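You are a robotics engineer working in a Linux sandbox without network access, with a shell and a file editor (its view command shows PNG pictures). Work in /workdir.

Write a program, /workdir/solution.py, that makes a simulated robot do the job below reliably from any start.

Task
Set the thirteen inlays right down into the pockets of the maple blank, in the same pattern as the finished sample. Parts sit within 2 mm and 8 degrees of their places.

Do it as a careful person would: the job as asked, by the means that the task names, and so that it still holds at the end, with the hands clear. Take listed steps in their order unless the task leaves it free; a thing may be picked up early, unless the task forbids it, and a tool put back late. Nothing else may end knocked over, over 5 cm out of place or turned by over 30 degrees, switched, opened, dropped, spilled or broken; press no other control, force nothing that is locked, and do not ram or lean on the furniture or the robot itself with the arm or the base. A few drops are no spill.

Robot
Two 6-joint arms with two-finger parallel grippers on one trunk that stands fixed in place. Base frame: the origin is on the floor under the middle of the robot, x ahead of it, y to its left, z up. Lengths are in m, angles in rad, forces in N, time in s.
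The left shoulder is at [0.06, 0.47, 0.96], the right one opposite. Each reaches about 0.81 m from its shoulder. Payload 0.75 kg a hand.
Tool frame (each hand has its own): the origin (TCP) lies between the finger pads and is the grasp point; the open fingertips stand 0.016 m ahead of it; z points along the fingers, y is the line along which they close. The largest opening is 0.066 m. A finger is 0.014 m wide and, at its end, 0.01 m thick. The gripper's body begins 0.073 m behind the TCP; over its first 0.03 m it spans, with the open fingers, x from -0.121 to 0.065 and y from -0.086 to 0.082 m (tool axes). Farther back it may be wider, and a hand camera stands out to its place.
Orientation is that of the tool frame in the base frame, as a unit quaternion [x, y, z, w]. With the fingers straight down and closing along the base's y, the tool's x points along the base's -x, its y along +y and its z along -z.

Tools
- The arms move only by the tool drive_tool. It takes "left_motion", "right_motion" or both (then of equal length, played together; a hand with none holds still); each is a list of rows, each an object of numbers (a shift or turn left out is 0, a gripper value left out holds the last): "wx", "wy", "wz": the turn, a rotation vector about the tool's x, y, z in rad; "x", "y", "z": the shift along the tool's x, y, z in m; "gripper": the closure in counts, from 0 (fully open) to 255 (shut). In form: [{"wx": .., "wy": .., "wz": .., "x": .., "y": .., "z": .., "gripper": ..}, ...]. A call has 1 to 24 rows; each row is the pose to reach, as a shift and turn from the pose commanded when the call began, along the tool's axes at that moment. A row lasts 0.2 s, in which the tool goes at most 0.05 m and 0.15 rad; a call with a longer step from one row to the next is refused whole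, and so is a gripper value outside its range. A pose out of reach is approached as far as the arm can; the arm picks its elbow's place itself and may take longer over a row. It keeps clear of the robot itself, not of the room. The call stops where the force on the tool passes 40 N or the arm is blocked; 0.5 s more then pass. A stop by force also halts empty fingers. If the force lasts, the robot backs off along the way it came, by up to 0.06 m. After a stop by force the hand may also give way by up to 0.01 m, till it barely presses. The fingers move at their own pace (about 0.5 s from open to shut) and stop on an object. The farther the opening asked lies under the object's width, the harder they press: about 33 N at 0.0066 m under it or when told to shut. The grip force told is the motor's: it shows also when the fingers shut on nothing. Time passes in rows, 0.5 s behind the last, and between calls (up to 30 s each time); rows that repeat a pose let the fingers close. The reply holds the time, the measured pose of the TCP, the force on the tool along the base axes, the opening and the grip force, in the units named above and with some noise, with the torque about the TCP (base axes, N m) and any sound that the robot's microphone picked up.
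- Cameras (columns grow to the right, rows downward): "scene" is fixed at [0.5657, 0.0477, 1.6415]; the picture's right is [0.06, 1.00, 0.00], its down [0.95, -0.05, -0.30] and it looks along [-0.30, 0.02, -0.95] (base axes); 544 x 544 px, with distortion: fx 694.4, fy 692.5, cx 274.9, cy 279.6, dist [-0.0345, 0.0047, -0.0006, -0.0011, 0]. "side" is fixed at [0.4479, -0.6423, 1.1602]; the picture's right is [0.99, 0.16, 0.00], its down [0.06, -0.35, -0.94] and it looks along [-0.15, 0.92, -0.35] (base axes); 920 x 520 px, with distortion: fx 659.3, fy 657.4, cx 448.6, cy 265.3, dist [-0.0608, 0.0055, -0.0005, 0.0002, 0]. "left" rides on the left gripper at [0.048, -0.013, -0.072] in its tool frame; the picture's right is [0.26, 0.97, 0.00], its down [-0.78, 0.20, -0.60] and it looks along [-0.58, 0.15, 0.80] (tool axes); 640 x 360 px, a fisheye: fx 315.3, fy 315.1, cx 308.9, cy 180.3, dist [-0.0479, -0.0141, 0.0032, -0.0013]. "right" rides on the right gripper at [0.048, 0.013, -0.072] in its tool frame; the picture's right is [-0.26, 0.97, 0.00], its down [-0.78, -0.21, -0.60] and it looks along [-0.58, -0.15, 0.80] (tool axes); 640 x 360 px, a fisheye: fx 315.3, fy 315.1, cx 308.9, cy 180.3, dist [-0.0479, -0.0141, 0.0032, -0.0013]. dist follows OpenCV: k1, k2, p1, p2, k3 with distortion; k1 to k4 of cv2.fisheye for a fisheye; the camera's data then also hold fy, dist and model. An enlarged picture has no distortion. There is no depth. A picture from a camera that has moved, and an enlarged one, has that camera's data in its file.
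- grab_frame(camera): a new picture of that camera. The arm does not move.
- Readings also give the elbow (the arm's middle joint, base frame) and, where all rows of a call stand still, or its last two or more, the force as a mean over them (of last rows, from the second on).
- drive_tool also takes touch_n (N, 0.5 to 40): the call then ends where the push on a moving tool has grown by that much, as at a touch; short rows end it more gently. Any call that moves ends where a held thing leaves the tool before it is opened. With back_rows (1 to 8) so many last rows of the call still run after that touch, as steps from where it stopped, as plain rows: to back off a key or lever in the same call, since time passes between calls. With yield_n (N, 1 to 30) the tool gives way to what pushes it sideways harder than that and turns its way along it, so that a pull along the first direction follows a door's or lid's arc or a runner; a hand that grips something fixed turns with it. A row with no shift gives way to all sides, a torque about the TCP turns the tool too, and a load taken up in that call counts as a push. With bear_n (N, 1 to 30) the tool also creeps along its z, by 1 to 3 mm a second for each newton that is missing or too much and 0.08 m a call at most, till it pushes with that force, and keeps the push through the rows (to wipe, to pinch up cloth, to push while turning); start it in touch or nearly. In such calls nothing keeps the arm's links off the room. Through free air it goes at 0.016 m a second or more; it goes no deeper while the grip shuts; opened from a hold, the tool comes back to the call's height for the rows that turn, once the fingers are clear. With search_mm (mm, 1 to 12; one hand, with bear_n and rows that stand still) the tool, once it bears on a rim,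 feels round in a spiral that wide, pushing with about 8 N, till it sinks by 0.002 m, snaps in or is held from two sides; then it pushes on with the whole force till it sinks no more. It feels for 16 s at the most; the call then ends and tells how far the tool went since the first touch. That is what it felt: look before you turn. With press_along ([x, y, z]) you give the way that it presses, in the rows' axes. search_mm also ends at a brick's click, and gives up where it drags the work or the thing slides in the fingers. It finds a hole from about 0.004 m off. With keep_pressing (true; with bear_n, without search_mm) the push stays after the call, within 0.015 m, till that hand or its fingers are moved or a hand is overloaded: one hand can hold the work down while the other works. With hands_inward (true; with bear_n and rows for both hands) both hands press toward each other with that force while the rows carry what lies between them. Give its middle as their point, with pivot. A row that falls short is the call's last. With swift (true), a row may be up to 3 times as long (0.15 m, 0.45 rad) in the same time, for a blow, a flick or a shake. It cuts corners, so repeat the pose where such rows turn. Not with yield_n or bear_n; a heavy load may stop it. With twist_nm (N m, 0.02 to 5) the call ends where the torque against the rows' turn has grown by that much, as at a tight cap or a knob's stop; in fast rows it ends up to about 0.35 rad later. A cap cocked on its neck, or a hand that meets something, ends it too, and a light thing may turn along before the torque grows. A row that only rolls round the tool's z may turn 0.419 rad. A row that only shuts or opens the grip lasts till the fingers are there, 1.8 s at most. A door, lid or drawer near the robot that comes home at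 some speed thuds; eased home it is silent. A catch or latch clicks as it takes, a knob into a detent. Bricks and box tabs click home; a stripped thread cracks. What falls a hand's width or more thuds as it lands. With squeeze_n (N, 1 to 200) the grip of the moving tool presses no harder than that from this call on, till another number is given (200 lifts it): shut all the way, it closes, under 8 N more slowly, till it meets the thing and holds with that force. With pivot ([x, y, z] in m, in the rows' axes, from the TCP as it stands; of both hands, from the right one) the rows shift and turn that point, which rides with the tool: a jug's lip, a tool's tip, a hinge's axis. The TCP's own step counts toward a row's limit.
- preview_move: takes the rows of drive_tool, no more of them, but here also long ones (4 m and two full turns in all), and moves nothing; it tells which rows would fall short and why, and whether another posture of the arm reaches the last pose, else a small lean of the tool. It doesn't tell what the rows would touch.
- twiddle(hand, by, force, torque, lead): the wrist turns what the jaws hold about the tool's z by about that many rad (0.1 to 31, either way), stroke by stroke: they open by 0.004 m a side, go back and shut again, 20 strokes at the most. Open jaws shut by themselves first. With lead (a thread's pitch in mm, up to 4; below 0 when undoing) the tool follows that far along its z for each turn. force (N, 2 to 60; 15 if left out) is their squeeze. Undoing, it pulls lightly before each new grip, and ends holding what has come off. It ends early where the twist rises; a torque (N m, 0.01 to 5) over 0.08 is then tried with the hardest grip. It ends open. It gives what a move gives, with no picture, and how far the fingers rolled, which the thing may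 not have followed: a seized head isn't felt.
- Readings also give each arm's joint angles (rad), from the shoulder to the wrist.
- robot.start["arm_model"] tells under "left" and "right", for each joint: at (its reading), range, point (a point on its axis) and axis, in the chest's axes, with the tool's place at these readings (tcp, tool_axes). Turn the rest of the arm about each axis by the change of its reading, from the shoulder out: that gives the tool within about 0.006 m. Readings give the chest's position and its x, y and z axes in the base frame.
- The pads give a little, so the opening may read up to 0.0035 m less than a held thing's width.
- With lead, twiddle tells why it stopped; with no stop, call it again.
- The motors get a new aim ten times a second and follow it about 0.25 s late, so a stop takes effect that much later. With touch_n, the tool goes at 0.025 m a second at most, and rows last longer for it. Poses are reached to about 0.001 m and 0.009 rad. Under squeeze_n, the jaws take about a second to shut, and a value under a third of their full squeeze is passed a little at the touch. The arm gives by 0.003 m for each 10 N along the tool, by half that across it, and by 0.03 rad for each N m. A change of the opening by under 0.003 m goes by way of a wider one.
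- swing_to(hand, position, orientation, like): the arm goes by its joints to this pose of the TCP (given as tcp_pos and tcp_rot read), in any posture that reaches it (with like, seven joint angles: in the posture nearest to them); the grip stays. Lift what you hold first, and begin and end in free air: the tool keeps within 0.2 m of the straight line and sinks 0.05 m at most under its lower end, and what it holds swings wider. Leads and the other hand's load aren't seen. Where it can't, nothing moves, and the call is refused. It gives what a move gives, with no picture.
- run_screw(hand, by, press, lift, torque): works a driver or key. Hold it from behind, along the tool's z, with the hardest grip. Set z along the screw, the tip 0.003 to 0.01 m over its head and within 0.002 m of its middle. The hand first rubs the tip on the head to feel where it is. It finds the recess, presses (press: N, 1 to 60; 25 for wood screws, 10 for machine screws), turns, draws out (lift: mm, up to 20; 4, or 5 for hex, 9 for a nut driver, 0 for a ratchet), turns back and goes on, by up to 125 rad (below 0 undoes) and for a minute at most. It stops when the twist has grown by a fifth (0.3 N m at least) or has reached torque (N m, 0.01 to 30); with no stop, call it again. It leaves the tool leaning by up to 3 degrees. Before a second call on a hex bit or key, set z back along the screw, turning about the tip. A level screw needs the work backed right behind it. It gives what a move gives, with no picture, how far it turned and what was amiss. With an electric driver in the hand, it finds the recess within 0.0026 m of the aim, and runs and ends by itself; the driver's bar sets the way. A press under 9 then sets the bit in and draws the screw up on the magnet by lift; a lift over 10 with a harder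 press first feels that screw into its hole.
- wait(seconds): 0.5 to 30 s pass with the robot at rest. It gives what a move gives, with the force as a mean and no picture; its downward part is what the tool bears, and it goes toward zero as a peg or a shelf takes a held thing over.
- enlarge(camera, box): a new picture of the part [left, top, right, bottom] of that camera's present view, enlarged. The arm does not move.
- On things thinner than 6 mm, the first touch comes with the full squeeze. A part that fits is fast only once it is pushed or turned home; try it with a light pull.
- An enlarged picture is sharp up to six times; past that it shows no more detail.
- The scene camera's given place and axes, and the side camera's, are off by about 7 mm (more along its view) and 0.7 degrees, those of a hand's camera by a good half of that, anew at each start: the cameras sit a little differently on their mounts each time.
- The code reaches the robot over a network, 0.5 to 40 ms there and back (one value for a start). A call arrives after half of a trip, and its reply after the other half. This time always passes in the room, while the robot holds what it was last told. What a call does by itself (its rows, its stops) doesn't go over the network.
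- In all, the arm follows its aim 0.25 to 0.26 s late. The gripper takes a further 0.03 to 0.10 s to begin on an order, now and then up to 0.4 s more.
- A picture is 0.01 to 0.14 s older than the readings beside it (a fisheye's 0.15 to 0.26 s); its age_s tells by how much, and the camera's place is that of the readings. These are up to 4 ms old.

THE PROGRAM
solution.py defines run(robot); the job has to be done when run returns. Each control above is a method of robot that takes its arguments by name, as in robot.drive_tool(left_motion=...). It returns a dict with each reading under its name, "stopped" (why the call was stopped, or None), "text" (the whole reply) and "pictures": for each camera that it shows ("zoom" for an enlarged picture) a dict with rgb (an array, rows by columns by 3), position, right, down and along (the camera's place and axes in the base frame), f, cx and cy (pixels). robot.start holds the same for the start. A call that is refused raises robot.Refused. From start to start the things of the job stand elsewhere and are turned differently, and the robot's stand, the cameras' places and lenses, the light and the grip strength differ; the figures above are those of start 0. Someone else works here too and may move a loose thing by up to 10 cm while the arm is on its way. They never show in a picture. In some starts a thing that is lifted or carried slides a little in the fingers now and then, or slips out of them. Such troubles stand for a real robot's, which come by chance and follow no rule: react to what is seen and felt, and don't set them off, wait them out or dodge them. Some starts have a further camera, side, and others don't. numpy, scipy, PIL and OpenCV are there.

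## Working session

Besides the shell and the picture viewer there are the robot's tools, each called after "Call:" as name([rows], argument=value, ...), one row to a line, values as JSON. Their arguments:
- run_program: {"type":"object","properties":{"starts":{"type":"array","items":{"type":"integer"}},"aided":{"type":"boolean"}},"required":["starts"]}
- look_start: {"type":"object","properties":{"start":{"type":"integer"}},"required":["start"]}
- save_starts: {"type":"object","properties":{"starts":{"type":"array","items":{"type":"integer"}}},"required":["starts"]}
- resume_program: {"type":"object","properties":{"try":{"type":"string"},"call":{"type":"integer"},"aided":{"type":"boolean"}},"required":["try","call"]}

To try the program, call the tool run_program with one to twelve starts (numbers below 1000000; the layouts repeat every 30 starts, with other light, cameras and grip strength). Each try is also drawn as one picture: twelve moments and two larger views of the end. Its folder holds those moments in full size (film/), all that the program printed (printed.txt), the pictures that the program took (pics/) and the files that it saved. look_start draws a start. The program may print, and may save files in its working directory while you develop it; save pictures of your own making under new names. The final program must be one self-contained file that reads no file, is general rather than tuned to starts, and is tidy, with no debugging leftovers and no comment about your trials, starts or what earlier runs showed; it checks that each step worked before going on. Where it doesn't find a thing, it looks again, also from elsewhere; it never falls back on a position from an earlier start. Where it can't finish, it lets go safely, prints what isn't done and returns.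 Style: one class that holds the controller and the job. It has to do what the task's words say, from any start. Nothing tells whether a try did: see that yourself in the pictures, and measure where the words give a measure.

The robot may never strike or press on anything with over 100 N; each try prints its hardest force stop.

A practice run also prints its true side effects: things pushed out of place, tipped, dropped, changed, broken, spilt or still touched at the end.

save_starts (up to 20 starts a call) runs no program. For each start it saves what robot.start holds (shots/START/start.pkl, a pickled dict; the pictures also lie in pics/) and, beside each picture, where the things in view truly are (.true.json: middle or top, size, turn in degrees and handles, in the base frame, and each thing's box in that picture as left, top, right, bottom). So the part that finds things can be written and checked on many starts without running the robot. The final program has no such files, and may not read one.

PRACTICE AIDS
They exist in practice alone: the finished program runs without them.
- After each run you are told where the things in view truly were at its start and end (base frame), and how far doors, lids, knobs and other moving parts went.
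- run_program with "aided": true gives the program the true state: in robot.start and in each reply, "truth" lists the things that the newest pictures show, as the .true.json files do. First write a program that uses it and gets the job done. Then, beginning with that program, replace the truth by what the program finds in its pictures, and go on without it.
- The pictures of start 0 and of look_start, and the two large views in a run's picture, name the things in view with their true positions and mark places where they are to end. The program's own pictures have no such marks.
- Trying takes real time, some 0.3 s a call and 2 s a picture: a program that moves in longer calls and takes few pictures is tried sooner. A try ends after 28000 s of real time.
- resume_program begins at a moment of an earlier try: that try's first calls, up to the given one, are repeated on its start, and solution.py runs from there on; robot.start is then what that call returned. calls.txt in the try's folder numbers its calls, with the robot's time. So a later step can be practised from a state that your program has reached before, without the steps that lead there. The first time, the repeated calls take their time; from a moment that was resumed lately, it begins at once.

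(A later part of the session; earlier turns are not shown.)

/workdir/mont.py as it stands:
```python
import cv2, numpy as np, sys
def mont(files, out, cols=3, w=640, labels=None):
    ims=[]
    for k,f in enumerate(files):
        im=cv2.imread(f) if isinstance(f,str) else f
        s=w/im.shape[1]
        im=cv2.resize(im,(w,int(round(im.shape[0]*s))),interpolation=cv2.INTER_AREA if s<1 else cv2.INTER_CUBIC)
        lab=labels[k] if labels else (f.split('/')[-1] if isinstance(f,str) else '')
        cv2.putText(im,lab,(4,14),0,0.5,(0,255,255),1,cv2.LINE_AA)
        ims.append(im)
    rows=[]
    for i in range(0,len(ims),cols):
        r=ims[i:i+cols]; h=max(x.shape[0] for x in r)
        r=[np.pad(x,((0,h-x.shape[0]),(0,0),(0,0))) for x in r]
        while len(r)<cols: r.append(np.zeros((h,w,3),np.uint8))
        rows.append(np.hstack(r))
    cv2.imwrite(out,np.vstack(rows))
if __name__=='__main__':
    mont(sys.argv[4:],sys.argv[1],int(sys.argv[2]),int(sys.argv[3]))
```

```bash
cd /workdir; ls; ls src exp; wc -l src/*.py; cat mk.sh; cat src/a_geom.py src/b_things.py
```

```text
cal1.pkl
dev.py
dry.py
exp
kin.py
mk.sh
mont.py
pics
runs
shots
solution.py
src
start0
t1.py
t2.py
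t3.py
t4.py
t5.py
t6.py
exp:
base.py
devhead.py
e1.py
e2.py
e3.py
e4.py
e5.py
e6.py
e7.py

src:
a_geom.py
b_things.py
c_vision.py
d_arm.py
m_job.py
  190 src/a_geom.py
   21 src/b_things.py
  175 src/c_vision.py
   98 src/d_arm.py
  165 src/m_job.py
  649 total
#!/bin/bash
cd /workdir; (for f in src/*.py; do cat $f; echo; echo; done; [ -n "$1" ] && cat exp/devhead.py "$@") > solution.py
"""Sets thirteen inlays into the pockets of the maple blank, in the pattern of the sample.

Lengths are in metres and angles in radians; a pose is a 4 x 4 matrix. The hand frame is the tool
frame moved forward to the fingertips. The blank's frame lies in the middle of its top face, with y
along the row of pockets. An inlay's frame lies in its middle, with the axes it has when it is set.
"""
import itertools
from types import SimpleNamespace as Record

import cv2
import numpy as np
from scipy import ndimage
from scipy.spatial.transform import Rotation

cv2.setNumThreads(1)

MM = 0.001
DEG = np.pi / 180
UP = np.array([0.0, 0.0, 1.0])


# ---------------------------------------------------------------- poses

def unit(v):
    v = np.asarray(v, float)
    return v / np.maximum(np.linalg.norm(v, axis=-1, keepdims=True), 1e-12)


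def pose(rotation=np.eye(3), place=(0, 0, 0)):
    out = np.eye(4)
    out[:3, :3], out[:3, 3] = rotation, place
    return out


def shift(*place):
    return pose(place=np.hstack(place))


def turn(vector):
    return pose(cv2.Rodrigues(np.asarray(vector, float))[0])


def about(axis, angle):
    return turn(np.eye(3)['xyz'.index(axis)] * angle)


def inverse(a):
    return pose(a[:3, :3].T, -a[:3, :3].T @ a[:3, 3])


def carry(a, points):
    return np.asarray(points) @ a[:3, :3].T + a[:3, 3]


def twist(a):
    """The shift and the rotation vector of a pose, as six numbers."""
    return np.r_[a[:3, 3], Rotation.from_matrix(a[:3, :3]).as_rotvec()]


def untwist(six):
    return shift(six[:3]) @ turn(six[3:])


def gap(a, b):
    """Shift and turn, along the base axes, that take pose a to pose b."""
    return np.r_[b[:3, 3] - a[:3, 3], Rotation.from_matrix(b[:3, :3] @ a[:3, :3].T).as_rotvec()]


def moved(a, six):
    """Pose a, shifted and turned about its own origin along the base axes."""
    return pose(turn(six[3:])[:3, :3] @ a[:3, :3], a[:3, 3] + six[:3])


def spread(shift_sd, turn_sd):
    """The information matrix of a pose that is known this well."""
    return np.diag(1 / np.r_[np.ones(3) * shift_sd, np.ones(3) * turn_sd] ** 2)


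# ---------------------------------------------------------------- solids

def ring(radius, count=36):
    angles = np.arange(count) * 2 * np.pi / count
    return radius * np.c_[np.cos(angles), np.sin(angles)]


def side_normals(outline):
    along = unit(np.roll(outline, -1, 0) - outline)
    return np.c_[along[:, 1], -along[:, 0]]


def grown(outline, by):
    """A convex, counter-clockwise outline with each side moved outward."""
    after = side_normals(outline)
    before = np.roll(after, 1, 0)
    return outline + by * (before + after) / (1 + (before * after).sum(1))[:, None]


def beads(a, b, step):
    count = max(1, int(np.linalg.norm(b - a) / step))
    return a + (b - a) * ((np.arange(count) + 0.5) / count)[:, None]


def frustum(low, high, radius=0.0, step=0.7 * MM):
    """A convex solid between two matching polygons, its edges rounded, with points along its edges."""
    count, corners = len(low), np.vstack([low, high])
    after = np.roll(np.arange(count), -1)
    anchors = np.vstack([low, low[:1], high[:1]])
    normals = unit(np.vstack([np.cross(low[after] - low, high - low),
                              np.cross(low[1] - low[0], low[2] - low[1]),
                              np.cross(high[1] - high[0], high[2] - high[1])]))
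    normals *= np.sign(((anchors - corners.mean(0)) * normals).sum(1))[:, None]
    rows = []
    for i, k in enumerate(after):
        for a, b, faces in ((low[i], low[k], (i, count)), (high[i], high[k], (i, count + 1)),
                            (low[k], high[k], (i, k))):
            rows += [np.r_[point, unit(b - a), normals[faces[0]], normals[faces[1]]] for point in beads(a, b, step)]
    points, tangents, first, second = np.split(np.array(rows), 4, axis=1)
    return Record(corners=corners, normals=normals, levels=(anchors * normals).sum(1) + radius, radius=radius,
                  points=points, tangents=tangents, first=first, second=second)


def prism(outline, bottom, top, radius=0.0, step=0.7 * MM):
    core = grown(outline, -radius)
    ones = np.ones(len(core))
    return frustum(np.c_[core, ones * (bottom + radius)], np.c_[core, ones * (top - radius)], radius, step)


def rectangle(half_x, half_y):
    return np.array([[half_x, -half_y], [half_x, half_y], [-half_x, half_y], [-half_x, -half_y]])


def clearance(solid, at, points):
    """How far each point lies outside the solid (below zero: inside)."""
    return (carry(inverse(at), points) @ solid.normals.T - solid.levels).max(-1)


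def hidden(points, eye, bodies, margin=0.0):
    """Which points one of the bodies, pairs of a solid and its pose, hides from the eye."""
    out = np.zeros(len(points), bool)
    for solid, at in bodies:
        back = inverse(at)
        start = carry(back, eye) @ solid.normals.T - solid.levels - margin
        rate = carry(back, points) @ solid.normals.T - solid.levels - margin - start
        crossing = -start / np.where(np.abs(rate) < 1e-12, 1e-12, rate)
        enters = np.where(rate < 0, crossing, 0).max(1)
        leaves = np.where(rate >= 0, crossing, 1).min(1)
        out |= np.maximum(enters, 0) < np.minimum(leaves, 1)
    return out


def visible_edges(solid, eye, creases=True):
    """The edges that an eye, given in the solid's frame, sees: its outline and, less sharply, its creases."""
    view = unit(eye - solid.points)
    first, second = (solid.first * view).sum(1), (solid.second * view).sum(1)
    rim = first * second < 0
    sharp = (solid.first * solid.second).sum(1) < 0.9
    keep = rim | (creases & sharp & (first > 0.1) & (second > 0.1))
    middle = unit(solid.first + solid.second)
    across = unit(np.cross(solid.tangents, view))
    across *= np.sign((across * middle).sum(1))[:, None]
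    outward = np.where(rim[:, None], across, middle)
    return Record(points=(solid.points + outward * solid.radius)[keep], tangents=solid.tangents[keep],
                  outward=across[keep], brighter=np.zeros(keep.sum()), rim=rim[keep],
                  blur=np.where(rim, 0.05 * MM, 0.3 * MM)[keep])


def some(edges, keep):
    return Record(**{name: value[keep] for name, value in vars(edges).items()})


def placed(edges, at):
    turned = {name: getattr(edges, name) @ at[:3, :3].T for name in ('tangents', 'outward')}
    return Record(**{**vars(edges), **turned, 'points': carry(at, edges.points)})


def joined(parts):
    return Record(**{name: np.concatenate([getattr(part, name) for part in parts]) for name in vars(parts[0])})


def flat_edges(outline, brighter, blur, step=0.7 * MM):
    """The edges of an outline in the plane z = 0; brighter is 1 where the outside is the brighter side."""
    rows = [np.r_[point, 0, unit(b - a), 0, normal, 0]
            for a, b, normal in zip(outline, np.roll(outline, -1, 0), side_normals(outline))
            for point in beads(a, b, step)]
    points, tangents, outward = np.split(np.array(rows), 3, axis=1)
    ones = np.ones(len(points))
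    return Record(points=points, tangents=tangents, outward=outward, brighter=ones * brighter, rim=ones > 0,
                  blur=ones * blur)


# ---------------------------------------------------------------- the things of the job

THICKNESS = 13 * MM
OUTLINES = {
    'dot': ring(6 * MM),
    'bar': rectangle(11 * MM, 4 * MM),
    'diamond': np.array([[9, 0], [0, 14], [-9, 0], [0, -14]]) * MM,
    'lozenge': np.array([[11, -7], [11, 7], [0, 16], [-11, 7], [-11, -7], [0, -16]]) * MM,
    'arrow': np.array([[7, -13], [7, 3], [0, 13], [-7, 3], [-7, -13]]) * MM,
}
SOLIDS = {shape: prism(outline, -THICKNESS / 2, THICKNESS / 2, 0.5 * MM) for shape, outline in OUTLINES.items()}
HALF_ROW = [('dot', 29), ('bar', 46), ('diamond', 71), ('bar', 96), ('dot', 113), ('arrow', 139)]
POCKETS = ([(shape, shift(0, -y * MM, 0) @ about('z', np.pi)) for shape, y in HALF_ROW[::-1]]
           + [('lozenge', pose())] + [(shape, shift(0, y * MM, 0)) for shape, y in HALF_ROW])
POCKET_PLAY = 0.3 * MM
POCKET_DEPTH = 6 * MM
BLANK_TOP = rectangle(19 * MM, 165 * MM)
POCKET_EDGES = [placed(flat_edges(grown(OUTLINES[shape], POCKET_PLAY), 1, 0.03 * MM), at) for shape, at in POCKETS]
BLANK_EDGES = flat_edges(BLANK_TOP, 0, 0.1 * MM, 2 * MM)
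```

```bash
cd /workdir; cat src/c_vision.py src/d_arm.py
```

```text
# ---------------------------------------------------------------- pictures

def developed(rgb, f, centre, at):
    """A pinhole picture with its colours in Lab and their gradients."""
    lab = cv2.GaussianBlur(cv2.cvtColor(rgb.astype(np.float32) / 255, cv2.COLOR_RGB2Lab), (0, 0), 0.8)
    return Record(rgb=rgb, lab=lab, f=f, centre=centre, at=at,
                  slope_x=cv2.Sobel(lab, -1, 1, 0, scale=0.125), slope_y=cv2.Sobel(lab, -1, 0, 1, scale=0.125))


def camera_pose(shot):
    return pose(Rotation.from_matrix(np.c_[shot['right'], shot['down'], shot['along']]).as_matrix(), shot['position'])


def as_picture(shot):
    return developed(shot['rgb'], shot['f'], np.array([shot['cx'], shot['cy']]) - 0.5, camera_pose(shot))


def coarser(picture, f):
    scale = min(1.0, f / picture.f)
    rgb = cv2.resize(picture.rgb, None, fx=scale, fy=scale, interpolation=cv2.INTER_AREA)
    return developed(rgb, picture.f * scale, (picture.centre + 0.5) * scale - 0.5, picture.at)


def project(picture, seen):
    """Pixels of points that are given in the camera's frame."""
    return picture.f * seen[..., :2] / np.maximum(seen[..., 2:], 1e-4) + picture.centre


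def pixels(picture, points):
    return project(picture, carry(inverse(picture.at), points))


def on_plane(picture, pixel, height):
    ray = np.concatenate([(pixel - picture.centre) / picture.f, np.ones_like(pixel[..., :1])], -1)
    ray = ray @ picture.at[:3, :3].T
    return picture.at[:3, 3] + ray * (height - picture.at[2, 3]) / ray[..., 2:]


def inside(picture, pixel, border=3):
    return ((pixel > border) & (pixel < np.array(picture.rgb.shape[1::-1]) - 1 - border)).all(-1)


def sample(image, pixel):
    grid = np.clip(pixel, -1e4, 1e4).astype(np.float32).reshape(len(pixel), -1, 2)
    values = cv2.remap(image, grid, None, cv2.INTER_LINEAR, borderMode=cv2.BORDER_REPLICATE)
    return values.reshape(pixel.shape[:-1] + image.shape[2:])


def pixel_steps(picture, seen, directions):
    return picture.f * (directions[:, :2] - seen[:, :2] * directions[:, 2:] / seen[:, 2:]) / seen[:, 2:]


def edge_normals(picture, edges):
    """Unit normals in the picture, pointing outward, of edges given in the camera's frame."""
    along = unit(pixel_steps(picture, edges.points, edges.tangents))
    normals = np.c_[along[:, 1], -along[:, 0]]
    outward = (normals * pixel_steps(picture, edges.points, edges.outward)).sum(1)
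    return normals * np.where(outward < 0, -1, 1)[:, None]


def edge_strength(picture, pixel, normals, brighter):
    """How clearly, from 0 to 1, and how steeply the colour changes along the normals at these pixels."""
    dx, dy = sample(picture.slope_x, pixel), sample(picture.slope_y, pixel)
    nx, ny = normals[:, None, :1], normals[:, None, 1:]
    across, along = dx * nx + dy * ny, dx * ny - dy * nx
    steep = np.linalg.norm(across, axis=-1) * (across[..., 0] * brighter[:, None] >= 0)
    net = np.maximum(steep - np.linalg.norm(along, axis=-1), 0) ** 2
    return net / (net + 1.0), steep


def fit_pose(picture, guess, edges_for, prior, reaches, centre=None):
    """Fits a model's edges to a picture, starting from its guessed pose in the camera's frame.

    edges_for(pose) gives the visible edges in the model's frame. prior is the information on the pose round
    centre (or the guess), in the model's frame. Each of reaches is one round's search width. The result holds the
    pose, the information that the picture gave, and the share of the edge points that lie on an edge.
    """
    centre = guess if centre is None else centre
    fit = Record(at=guess, information=np.zeros((6, 6)), support=0.0, count=0)
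    for reach in reaches:
        edges = edges_for(fit.at)
        edges = some(edges, inside(picture, project(picture, carry(fit.at, edges.points))))
        if len(edges.points) < 8:
            return Record(at=guess, information=np.zeros((6, 6)), support=0.0, count=0)
        seen = placed(edges, fit.at)
        start, normals = project(picture, seen.points), edge_normals(picture, seen)
        scale = picture.f / seen.points[:, 2]
        width = int(np.clip(reach * np.median(scale), 4, 70))
        offsets = np.arange(-width - 1, width + 2.0)
        clear, steep = edge_strength(picture, start[:, None] + offsets[:, None] * normals[:, None], normals,
                                     edges.brighter)
        before, here, after = steep[:, :-2], steep[:, 1:-1], steep[:, 2:]
        peaks = clear[:, 1:-1] * ((here > before) & (here >= after))
        best = np.argsort(-peaks * here, axis=1)[:, :5]
        found = offsets[1:-1] + np.clip(0.5 * (after - before) / np.maximum(2 * here - before - after, 1e-6), -1, 1)
        found, peaks = np.take_along_axis(found, best, 1), np.take_along_axis(peaks, best, 1)
        noise = np.hypot(0.6, edges.blur * scale)
        for slack in width * np.array([0.5, 0.35, 0.25, 0.17, 0.12, 0.08, 0.05]):
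            points = carry(fit.at, edges.points)
            misses = found - ((project(picture, points) - start) * normals).sum(1)[:, None]
            sd = np.hypot(noise, slack)
            shares = peaks * np.exp(-0.5 * (misses / (1.5 * sd[:, None])) ** 2)
            total = shares.sum(1)
            miss = (shares * misses).sum(1) / (total + 1e-12)
            weight = total / (total + 0.25) / sd ** 2 / 4
            pull = np.c_[normals, -(normals * points[:, :2]).sum(1) / points[:, 2]] * picture.f / points[:, 2:]
            pull = pull @ fit.at[:3, :3]
            rows = np.c_[pull, np.cross(edges.points, pull)]
            fit.information = rows.T @ (rows * weight[:, None])
            away = twist(inverse(centre) @ fit.at)
            fit.at = fit.at @ untwist(np.linalg.solve(fit.information + prior, rows.T @ (weight * miss) - prior @ away))
        fit.edges, fit.hits = edges, (peaks * np.exp(-0.5 * (misses / (2 * noise[:, None])) ** 2)).max(1)
        fit.misses = miss / scale
        fit.support, fit.count = fit.hits[edges.rim].mean() if edges.rim.any() else 0.0, int(edges.rim.sum())
    return fit


def slide(picture, guesses, edges_for, reach, grain=0.4 * MM):
    """The best of the guessed poses, in the camera's frame, each moved by up to reach across the view."""
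    depth = np.median(carry(guesses[0], edges_for(guesses[0]).points)[:, 2])
    coarse = coarser(picture, depth / grain)
    steps = np.arange(-np.ceil(reach * coarse.f / depth), reach * coarse.f / depth + 1)
    offsets = np.stack(np.meshgrid(steps, steps), -1).reshape(-1, 2)
    best_score, best = 0.0, guesses[0]
    for guess in guesses:
        edges = placed(edges_for(guess), guess)
        edges = some(edges, inside(coarse, project(coarse, edges.points), 0))
        edges = some(edges, slice(None, None, 1 + len(edges.points) // 120))
        if len(edges.points) < 8:
            continue
        clear, _ = edge_strength(coarse, project(coarse, edges.points)[:, None] + offsets,
                                 edge_normals(coarse, edges), edges.brighter)
        scores = clear.mean(0) * (1 - 0.1 * (offsets ** 2).sum(1) / steps[0] ** 2)
        if scores.max() > best_score:
            best_score, best = scores.max(), shift(offsets[scores.argmax()] * depth / coarse.f, 0) @ guess
    return best


def plan_view(picture, image, frame, half, step):
    """The image as it would look straight down on the plane z = 0 of frame; rows run along x, columns along y."""
    x, y = (np.arange(-h, h + step / 2, step) for h in half)
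    seen = inverse(picture.at) @ frame
    lens = np.array([[picture.f, 0, picture.centre[0]], [0, picture.f, picture.centre[1]], [0, 0, 1]])
    warp = lens @ seen[:3, [0, 1, 3]] @ np.array([[0, step, x[0]], [step, 0, y[0]], [0, 0, 1]])
    return cv2.warpPerspective(image, warp, (len(y), len(x)), flags=cv2.INTER_LINEAR | cv2.WARP_INVERSE_MAP)


def blank_template(step):
    """Bright wood with dark pockets, as weights that sum to nothing."""
    fine = 0.25 * MM
    half = np.ceil(BLANK_TOP.max(0) / step) * step - 2 * step
    size = np.round((2 * half + step) / step).astype(int)
    image = np.ones(size * int(round(step / fine)), np.float32)
    for shape, at in POCKETS:
        outline = OUTLINES[shape] @ at[:2, :2].T + at[:2, 3]
        cv2.fillPoly(image, [np.round((outline + half + step / 2) / fine)[:, ::-1].astype(np.int32)], 0)
    image = cv2.resize(image, size[::-1].tolist(), interpolation=cv2.INTER_AREA)
    return image - image.mean()


def contrast(picture, size, mask=None):
    """How much brighter each pixel is than its surroundings, clipped."""
    light = picture.lab[..., 0]
    out = np.clip((cv2.GaussianBlur(light, (0, 0), size / 8) - cv2.GaussianBlur(light, (0, 0), size)) / 12, -1, 1)
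    return out if mask is None else out * ~mask


def match_blank(picture, image, frame, search, step=2 * MM, template=blank_template(2 * MM)):
    """The best match for the blank in the plane of frame, with frame's heading and within search of it."""
    half = (np.array(template.shape) - 1) / 2 * step + np.round(np.array(search) / step) * step
    scores = cv2.matchTemplate(plan_view(picture, image, frame, half, step), template, cv2.TM_CCORR)
    best = np.array(np.unravel_index(scores.argmax(), scores.shape))
    return scores.max() / np.abs(template).sum(), frame @ shift((best - (np.array(scores.shape) - 1) / 2) * step, 0)


# ---------------------------------------------------------------- the arms

SIDES = ('left', 'right')
SHOULDERS = {'left': np.array([0.06, 0.47, 0.96]), 'right': np.array([0.06, -0.47, 0.96])}
JOINT_SIGNS = {'left': np.array([-1, 1, 1, -1, 1, -1]), 'right': np.ones(6)}
UPPER_ARM, FOREARM, HAND = np.array([0.06, 0, 0.3]), 0.3, np.array([0.0038, 0, 0.216])
TCP = shift(-0.0038, 0, -0.016)
LINKS = [('z', np.zeros(3)), ('y', UPPER_ARM), ('y', UP * FOREARM), ('z', np.zeros(3)), ('y', np.zeros(3)),
         ('z', HAND)]
SAG = np.array([0, 22, -8, 0, 15, 0]) / 1000            # where the joints rest, relative to their command
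STICTION = np.array([4.2, 12, 7, 2.2, 2.5, 5.2]) / 1000  # how far they trail it while they move
WIDEST = 66 * MM


def chain(side, joints):
    """The hand's pose, and the shift and turn of the hand for a radian of each joint."""
    at, axes, points = shift(SHOULDERS[side]), [], []
    for (axis, link), angle in zip(LINKS, joints):
        axes.append(at[:3, 'xyz'.index(axis)])
        points.append(at[:3, 3])
        at = at @ about(axis, angle) @ shift(link)
    return at, np.c_[np.cross(axes, at[:3, 3] - np.array(points)), axes].T


def hand_at(side, joints):
    return chain(side, joints)[0]


def joints_for(side, hands):
    """The joint angles, elbow up, for hand poses; an elbow angle near 0.2 means that the pose is out of reach."""
    wrist = hands[..., :3, 3] - hands[..., :3, :3] @ HAND - SHOULDERS[side]
    upper, kink = np.linalg.norm(UPPER_ARM), np.arctan2(UPPER_ARM[0], UPPER_ARM[2])
    bend = np.arccos(np.clip(((wrist ** 2).sum(-1) - upper ** 2 - FOREARM ** 2) / (2 * upper * FOREARM), -1, 1))
    waist = np.arctan2(wrist[..., 1], wrist[..., 0])
    shoulder = (np.arctan2(np.hypot(wrist[..., 0], wrist[..., 1]), wrist[..., 2]) - kink
                - np.arctan2(FOREARM * np.sin(bend), upper + FOREARM * np.cos(bend)))
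    elbow = bend + kink
    forearm = Rotation.from_euler('ZY', np.stack([waist, shoulder + elbow], -1)).as_matrix()
    rest = np.swapaxes(forearm, -1, -2) @ hands[..., :3, :3]
    return np.stack([waist, shoulder, elbow, np.arctan2(rest[..., 1, 2], rest[..., 0, 2]),
                     np.arccos(np.clip(rest[..., 2, 2], -1, 1)), np.arctan2(rest[..., 2, 1], -rest[..., 2, 0])], -1)


def reachable(joints):
    """Whether these postures keep clear of the joints' limits and of a straight elbow or wrist."""
    return ((joints > [-1.9, -1.2, 0.62, -2.8, 0.3, -2.85]) & (joints < [1.9, 1.12, 2.8, 2.8, 2.05, 2.85])).all(-1)


def joints_to(side, joints, place):
    """The posture with the same wrist angles that brings the fingertips nearest to a place, above all in height."""
    joints = np.array(joints)
    for _ in range(8):
        at, rates = chain(side, joints)
        miss = place - at[:3, 3]
        step = np.linalg.solve(rates[:3, :3].T @ rates[:3, :3] + 1e-3 * np.eye(3), rates[:3, :3].T @ miss)
        joints[:3] += np.clip(step, -0.3, 0.3)
        joints[2] = max(joints[2], 0.5)
        if np.abs(miss).max() < 0.3 * MM:
            break
    at, rates = chain(side, joints)
    joints[1] += (place[2] - at[2, 3]) / rates[2, 1]
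    return joints


def between(a, b, share):
    return moved(a, gap(a, b) * share)


def leaning(place, heading, lean):
    """A hand pose whose fingers point down and lean toward the heading, with the camera on the side behind."""
    return shift(place) @ about('z', heading) @ about('y', np.pi - lean)


def wedge(sign):
    low, high = rectangle(5 * MM, 0.83 * MM) + [0, 0.83 * MM], rectangle(23 * MM, 12 * MM) + [0, 16.6 * MM]
    return frustum(np.c_[low * [1, sign], np.zeros(4)], np.c_[high * [1, sign], np.full(4, -54 * MM)], step=3 * MM)


FINGERS = {sign: wedge(sign) for sign in (-1, 1)}
FINGER_RIM = np.array([[10.8, 15.0, -30], [5, 1.65, 0], [5, 0, 0], [-5, 0, 0], [-20.2, 3.9, -45]]) * MM
CAMERA_MOUNTS = {'left': untwist([0.0446, -0.0127, -0.088, -0.5438, -0.4184, 1.2642]),
                 'right': untwist([0.0446, 0.0127, -0.088, -0.4483, -0.5823, 1.7592])}


def fingers(hand, opening):
    return [(solid, hand @ shift(0, sign * opening / 2, 0)) for sign, solid in FINGERS.items()]


def finger_edges(opening):
    """The outline of the open fingertips, as the hand's camera sees it."""
    rows = []
    for sign in (-1, 1):
        rim = (FINGER_RIM + [0, opening / 2, 0]) * [1, sign, 1]
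        for a, b, outward in zip(rim, rim[1:], ([1, 0, 0], [1, 0, 0], [0, -sign, 0], [0, -sign, 0])):
            rows += [np.r_[point, unit(b - a), outward] for point in beads(a, b, 0.4 * MM)]
    points, tangents, outward = np.split(np.array(rows), 3, axis=1)
    ones = np.ones(len(points))
    return Record(points=points, tangents=tangents, outward=outward, brighter=ones, rim=ones > 0, blur=ones * 0.05 * MM)
```

```bash
cd /workdir; cat src/m_job.py; cat exp/devhead.py; cat dev.py; cat dry.py
```

```text
# ---------------------------------------------------------------- the job

class Mishap(Exception):
    """A step did not work out."""


class InlaySetter:
    """Controls both arms and sets the inlays."""

    def __init__(self, robot):
        self.robot = robot
        self.arms = {side: Record(side=side, command=None, direction=np.zeros(6), sag=SAG.copy(), error=np.zeros(6),
                                  mount=CAMERA_MOUNTS[side], lens=robot.start['pictures'][side]) for side in SIDES}
        self.blank = None
        self.take_readings(robot.start)

    # ------------------------------------------------------------ moving

    def take_readings(self, reply):
        for side, arm in self.arms.items():
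            arm.joints = np.array(reply[side + '_joint angles'])[[0, 1, 3, 4, 5, 6]] * JOINT_SIGNS[side]
            arm.opening = reply[side + '_opening']

    def hand(self, arm):
        """Where the hand truly is, as far as that is known."""
        return moved(hand_at(arm.side, arm.joints), arm.error)

    def posture(self, arm, hand):
        """The joint readings at which the hand truly has this pose."""
        return joints_for(arm.side, moved(hand, -arm.error))

    def swing(self, arm, joints):
        tool = hand_at(arm.side, joints) @ TCP
        self.take_readings(self.robot.swing_to(
            hand=arm.side, position=tool[:3, 3].tolist(),
            orientation=Rotation.from_matrix(tool[:3, :3]).as_quat().tolist(),
            like=np.insert(joints * JOINT_SIGNS[arm.side], 2, 0).tolist()))
        arm.command, arm.direction, arm.sag = joints, np.zeros(6), SAG.copy()

    def send(self, arm, commands, opening=None, **options):
        """Drives the arm through joint commands, in as many rows and calls as that needs."""
        rows = [arm.command]
        for command in commands:
            step = gap(hand_at(arm.side, rows[-1]) @ TCP, hand_at(arm.side, command) @ TCP)
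            count = 1 + int(max(np.linalg.norm(step[:3]) / 0.04, np.linalg.norm(step[3:]) / 0.125))
            rows += list(np.linspace(rows[-1], command, count + 1)[1:])
        grip = {} if opening is None else {'gripper': float(np.clip(255 * (1 - opening / WIDEST), 0, 255))}
        for first in range(1, len(rows), 24):
            batch, origin = rows[first:first + 24], inverse(hand_at(arm.side, arm.command) @ TCP)
            motion = [dict(zip(('x', 'y', 'z', 'wx', 'wy', 'wz'),
                               twist(origin @ hand_at(arm.side, row) @ TCP).tolist()), **grip) for row in batch]
            reply = self.robot.drive_tool(**{arm.side + '_motion': motion}, **options)
            self.take_readings(reply)
            arm.command = batch[-1]
            if reply['stopped']:
                arm.command = None
                raise Mishap(f"the {arm.side} arm stopped: {reply['stopped']}")

    def follow(self, arm, path, free=True, **options):
        """Leads the joints along a path, commanding them ahead by their sag and friction."""
        commands, last = [], arm.joints
        for joints in path:
            arm.direction = np.where(np.abs(joints - last) > 0.0007, np.sign(joints - last), arm.direction)
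            commands.append(joints - arm.sag + arm.direction * STICTION)
            last = joints
        self.send(arm, commands, **options)
        if free:
            arm.sag = np.clip(arm.sag + arm.joints - last, SAG - 0.07, SAG + 0.07)

    def run_up(self, arm, hand):
        """Postures that bring each joint to this pose from the same side every time, as on the way down."""
        joints, above = self.posture(arm, hand), self.posture(arm, shift(0, 0, 3 * MM) @ hand)
        behind = above - 0.003 * np.sign(joints - above + 0.0003)
        return [behind, behind, behind, joints]

    def settle(self, arm, hand, **options):
        path = self.run_up(arm, hand)
        self.follow(arm, path + path[-1:], **options)

    def line(self, arm, start, end, step=8 * MM):
        span = gap(start, end)
        count = 1 + int(max(np.linalg.norm(span[:3]) / step, np.linalg.norm(span[3:]) / (6 * step)))
        return [self.posture(arm, between(start, end, (i + 1) / count)) for i in range(count)]

    def travel(self, arm, hand, **options):
        """Takes the hand to a pose, in a bow over whatever lies between."""
        start, end = arm.joints, self.posture(arm, hand)
        a, b = hand_at(arm.side, start)[:3, 3], hand_at(arm.side, end)[:3, 3]
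        count = 2 + int(max(np.linalg.norm(b - a) / 0.035, np.abs(end - start)[3:].sum() / 0.16))
        top = max(a[2], b[2], 0.83)
        path = [joints_to(arm.side, start, np.r_[a[:2], top])]
        path += [joints_to(arm.side, start + (end - start) * t, np.r_[(a + (b - a) * t)[:2], top])
                 for t in np.arange(1, count + 1) / count]
        self.follow(arm, path + self.run_up(arm, hand) + [end], **options)

    def set_fingers(self, arm, opening, **options):
        self.send(arm, [arm.command], opening=opening, **options)

    # ------------------------------------------------------------ looking

    def look(self, arm, target, width):
        """An enlarged picture, by the hand's camera, of about this width round a point."""
        camera, lens = self.hand(arm) @ arm.mount, arm.lens
        seen = carry(inverse(camera), target)
        angle = np.arctan2(np.hypot(*seen[:2]), seen[2])
        middle = [lens['cx'], lens['cy']] + lens['f'] * angle * (1 + lens['dist'][0] * angle ** 2) * unit(seen[:2])
        size = np.array(lens['rgb'].shape[1::-1])
        half = int(np.clip(lens['f'] * np.arctan2(width / 2, np.linalg.norm(seen)), 54, size.min() / 2))
        middle = np.clip(middle, half, size - half).astype(int)
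        reply = self.robot.enlarge(camera=arm.side, box=np.r_[middle - half, middle + half].tolist())
        picture = as_picture(reply['pictures']['zoom'])
        picture.at = camera
        return picture

    def find_own_fingertips(self, arm):
        """Measures where the hand's camera sits, from the outline of the open fingers."""
        hand = self.hand(arm)
        picture, edges = self.look(arm, carry(hand, [0, 0, -0.01]), 0.12), finger_edges(arm.opening)
        given = inverse(CAMERA_MOUNTS[arm.side])
        guess = slide(picture, [shift(0, 0, z * MM) @ given for z in (0, -4, 4, -8, 8)], lambda _: edges, 14 * MM,
                      0.6 * MM)
        fit = fit_pose(picture, guess, lambda _: edges, spread(8 * MM, 0.5 * DEG), [2 * MM, 1 * MM, 0.5 * MM], given)
        self.seen('fingers', picture, fit)
        if fit.support > 0.6:
            arm.mount = inverse(fit.at)
        return fit.support > 0.6

    def blockers(self, arm, held=None):
        """The fingers and what they hold, as bodies in the camera's frame."""
        hand = inverse(arm.mount)
        return fingers(hand, arm.opening) + ([(SOLIDS[held[0]], hand @ held[1])] if held else [])

    def fit_inlay(self, arm, picture, shape, guess, prior, reach):
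        """Fits an inlay whose pose in the hand's frame is about known."""
        solid, bodies = SOLIDS[shape], self.blockers(arm)

        def edges_for(at):
            edges = visible_edges(solid, inverse(at)[:3, 3])
            return some(edges, ~hidden(carry(at, edges.points), np.zeros(3), bodies, 0.4 * MM))

        centre = inverse(arm.mount) @ guess
        start = slide(picture, [centre], edges_for, reach) if reach > 2 * MM else centre
        fit = fit_pose(picture, start, edges_for, prior, [1.5 * MM, 1 * MM, 0.5 * MM], centre)
        fit.in_hand = arm.mount @ fit.at
        self.seen(shape, picture, fit)
        return fit

    def fit_blank(self, arm, picture, near, reach, held=None):
        """Fits the blank round the pose near, given in its frame, and corrects where the hand is thought to be."""
        bodies, model = self.blockers(arm, held), placed(joined(POCKET_EDGES + [BLANK_EDGES]), inverse(near))

        def edges_for(at):
            return some(model, ~hidden(carry(at, model.points), np.zeros(3), bodies, 1 * MM))

        centre = inverse(picture.at) @ self.blank @ near
        tries = [shift(unit(centre[:3, 3]) * reach * z) @ centre for z in (0, -0.4, 0.4, -0.8, 0.8)]
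        start = slide(picture, tries, edges_for, reach, 0.6 * MM)
        fit = fit_pose(picture, start, edges_for, spread(reach, 4 * reach), [2 * MM, 1 * MM, 0.5 * MM], centre)
        self.seen('blank', picture, fit)
        if fit.support > 0.35:
            arm.error = gap(hand_at(arm.side, arm.joints), self.blank @ near @ inverse(arm.mount @ fit.at))
        return fit

    def seen(self, what, picture, fit):
        pass
import pickle, time
np.set_printoptions(precision=4,suppress=True,linewidth=200)
def show(six): return '[%s |%s]'%(' '.join('%6.2f'%x for x in six[:3]*1000),' '.join('%6.2f'%x for x in six[3:]/DEG))
LOG=open('log.txt','w')
def say(*a): print(*a,file=LOG,flush=True)
class Dev(InlaySetter):
    n=0; last=None; truth={}
    def take_readings(s,r):
        InlaySetter.take_readings(s,r); s.reply=r
    def look(s,arm,target,width):
        p=InlaySetter.look(s,arm,target,width); s.n+=1
        pickle.dump(dict(rgb=cv2.imencode('.png',p.rgb)[1],f=p.f,centre=p.centre,at=p.at,arm={k:v for k,v in vars(arm).items() if k!='lens'},blank=s.blank),open('k%03d.pkl'%s.n,'wb'))
        p.n=s.n; p.im=np.clip(255*(p.rgb[:,:,::-1]/255.)**0.7,0,255).astype(np.uint8); cv2.imwrite('v%03d.jpg'%p.n,p.im)
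        return p
    def seen(s,what,p,f):
        say('   pic',getattr(p,'n',0),what,'support %.2f n %d'%(f.support,f.count))
        if hasattr(f,'edges') and hasattr(p,'im'):
            for q,h in zip(project(p,carry(f.at,f.edges.points)),f.hits):
                if np.abs(q).max()<5000: cv2.circle(p.im,tuple(np.round(q*16).astype(int)),14,(0,255,0) if h>0.4 else (255,0,255),-1,cv2.LINE_AA,4)
            cv2.imwrite('v%03d.jpg'%p.n,p.im)
import glob, json, pickle, time, sys
for f in sorted(glob.glob('/workdir/src/*.py')): exec(compile(open(f).read(),f,'exec'))
np.set_printoptions(precision=4,suppress=True,linewidth=200)
from mont import mont
def load(png):
    d=json.load(open(png[:-4]+'.json'))
    d={k:(np.array(v) if isinstance(v,list) else v) for k,v in d.items()}
    d['rgb']=cv2.imread(png)[:,:,::-1].copy()
    return d
def draw(pic,fits,scale=1,gain=1.0):
    im=np.clip(pic.rgb[:,:,::-1].astype(np.float32)*gain,0,255).astype(np.uint8)
    if scale!=1: im=cv2.resize(im,None,fx=scale,fy=scale,interpolation=cv2.INTER_CUBIC)
    for f in fits:
        if f is None or not hasattr(f,'edges'): continue
        for p,h in zip(project(pic,carry(f.at,f.edges.points)),f.hits):
            if np.abs(p).max()<5000: cv2.circle(im,tuple(np.round(((p+0.5)*scale-0.5)*16).astype(int)),14,(0,255,0) if h>0.4 else (255,0,255),-1,cv2.LINE_AA,4)
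    return im
def show(six): return '[%s |%s]'%(' '.join('%6.2f'%x for x in six[:3]*1000),' '.join('%6.2f'%x for x in six[3:]/DEG))
def kpic(run,n):
    d=pickle.load(open(glob.glob(f'/workdir/runs/{run:03d}_*' if isinstance(run,int) else f'/workdir/runs/{run}')[0]+f'/k{n:03d}.pkl','rb'))
    p=developed(cv2.imdecode(d['rgb'],1),d['f'],d['centre'],d['at']); p.n=n
    return p,Record(**d['arm']),d
# kinematic dry run: checks row limits and python errors, pictures are blank
import runpy, numpy as np, os, pickle, sys
os.makedirs('/tmp/dry',exist_ok=True); os.chdir('/tmp/dry'); G=runpy.run_path('/workdir/solution.py'); globals().update({k:v for k,v in G.items() if not k.startswith('__')})
class R:
    t=0; calls=0
    def __init__(s):
        s.start=pickle.load(open('/workdir/shots/0/start.pkl','rb')); s.T={}; s.o={h:.066 for h in SIDES}
        for h in SIDES: s.T[h]=pose(Rotation.from_quat(s.start[h+'_tcp_rot']).as_matrix(),s.start[h+'_tcp_pos'])
    def rep(s):
        r=dict(s.start,clock=s.t,stopped=None,text='')
        for h in SIDES: r[h+'_joint angles']=np.insert((joints_for(h,s.T[h]@inverse(TCP))+SAG)*JOINT_SIGNS[h],2,0); r[h+'_opening']=s.o[h]
        return r
    def swing_to(s,hand,position,orientation,like): s.T[hand]=pose(Rotation.from_quat(orientation).as_matrix(),position); return s.rep()
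    def wait(s,**k): return s.rep()
    def enlarge(s,camera,box): return {'pictures':{'zoom':dict(s.start['pictures'][camera],rgb=np.full((640,640,3),128,np.uint8),f=1000,cx=320,cy=500)}}
    def drive_tool(s,**k):
        for h in SIDES:
            if h+'_motion' in k:
                m=k[h+'_motion']; a=np.array([[0]*6]+[[r.get(n,0) for n in ('x','y','z','wx','wy','wz')] for r in m]); d=np.array([gap(untwist(x),untwist(y)) for x,y in zip(a,a[1:])])
                assert len(d)<=24 and np.linalg.norm(d[:,:3],axis=1).max()<.05 and np.linalg.norm(d[:,3:],axis=1).max()<.15,d
                s.T[h]=s.T[h]@untwist(a[-1]); s.o[h]=.066*(1-m[-1]['gripper']/255) if 'gripper' in m[-1] else s.o[h]
        s.t+=.2*len(d)+.5; return s.rep()
r=R(); run(r); print(r.t)
```

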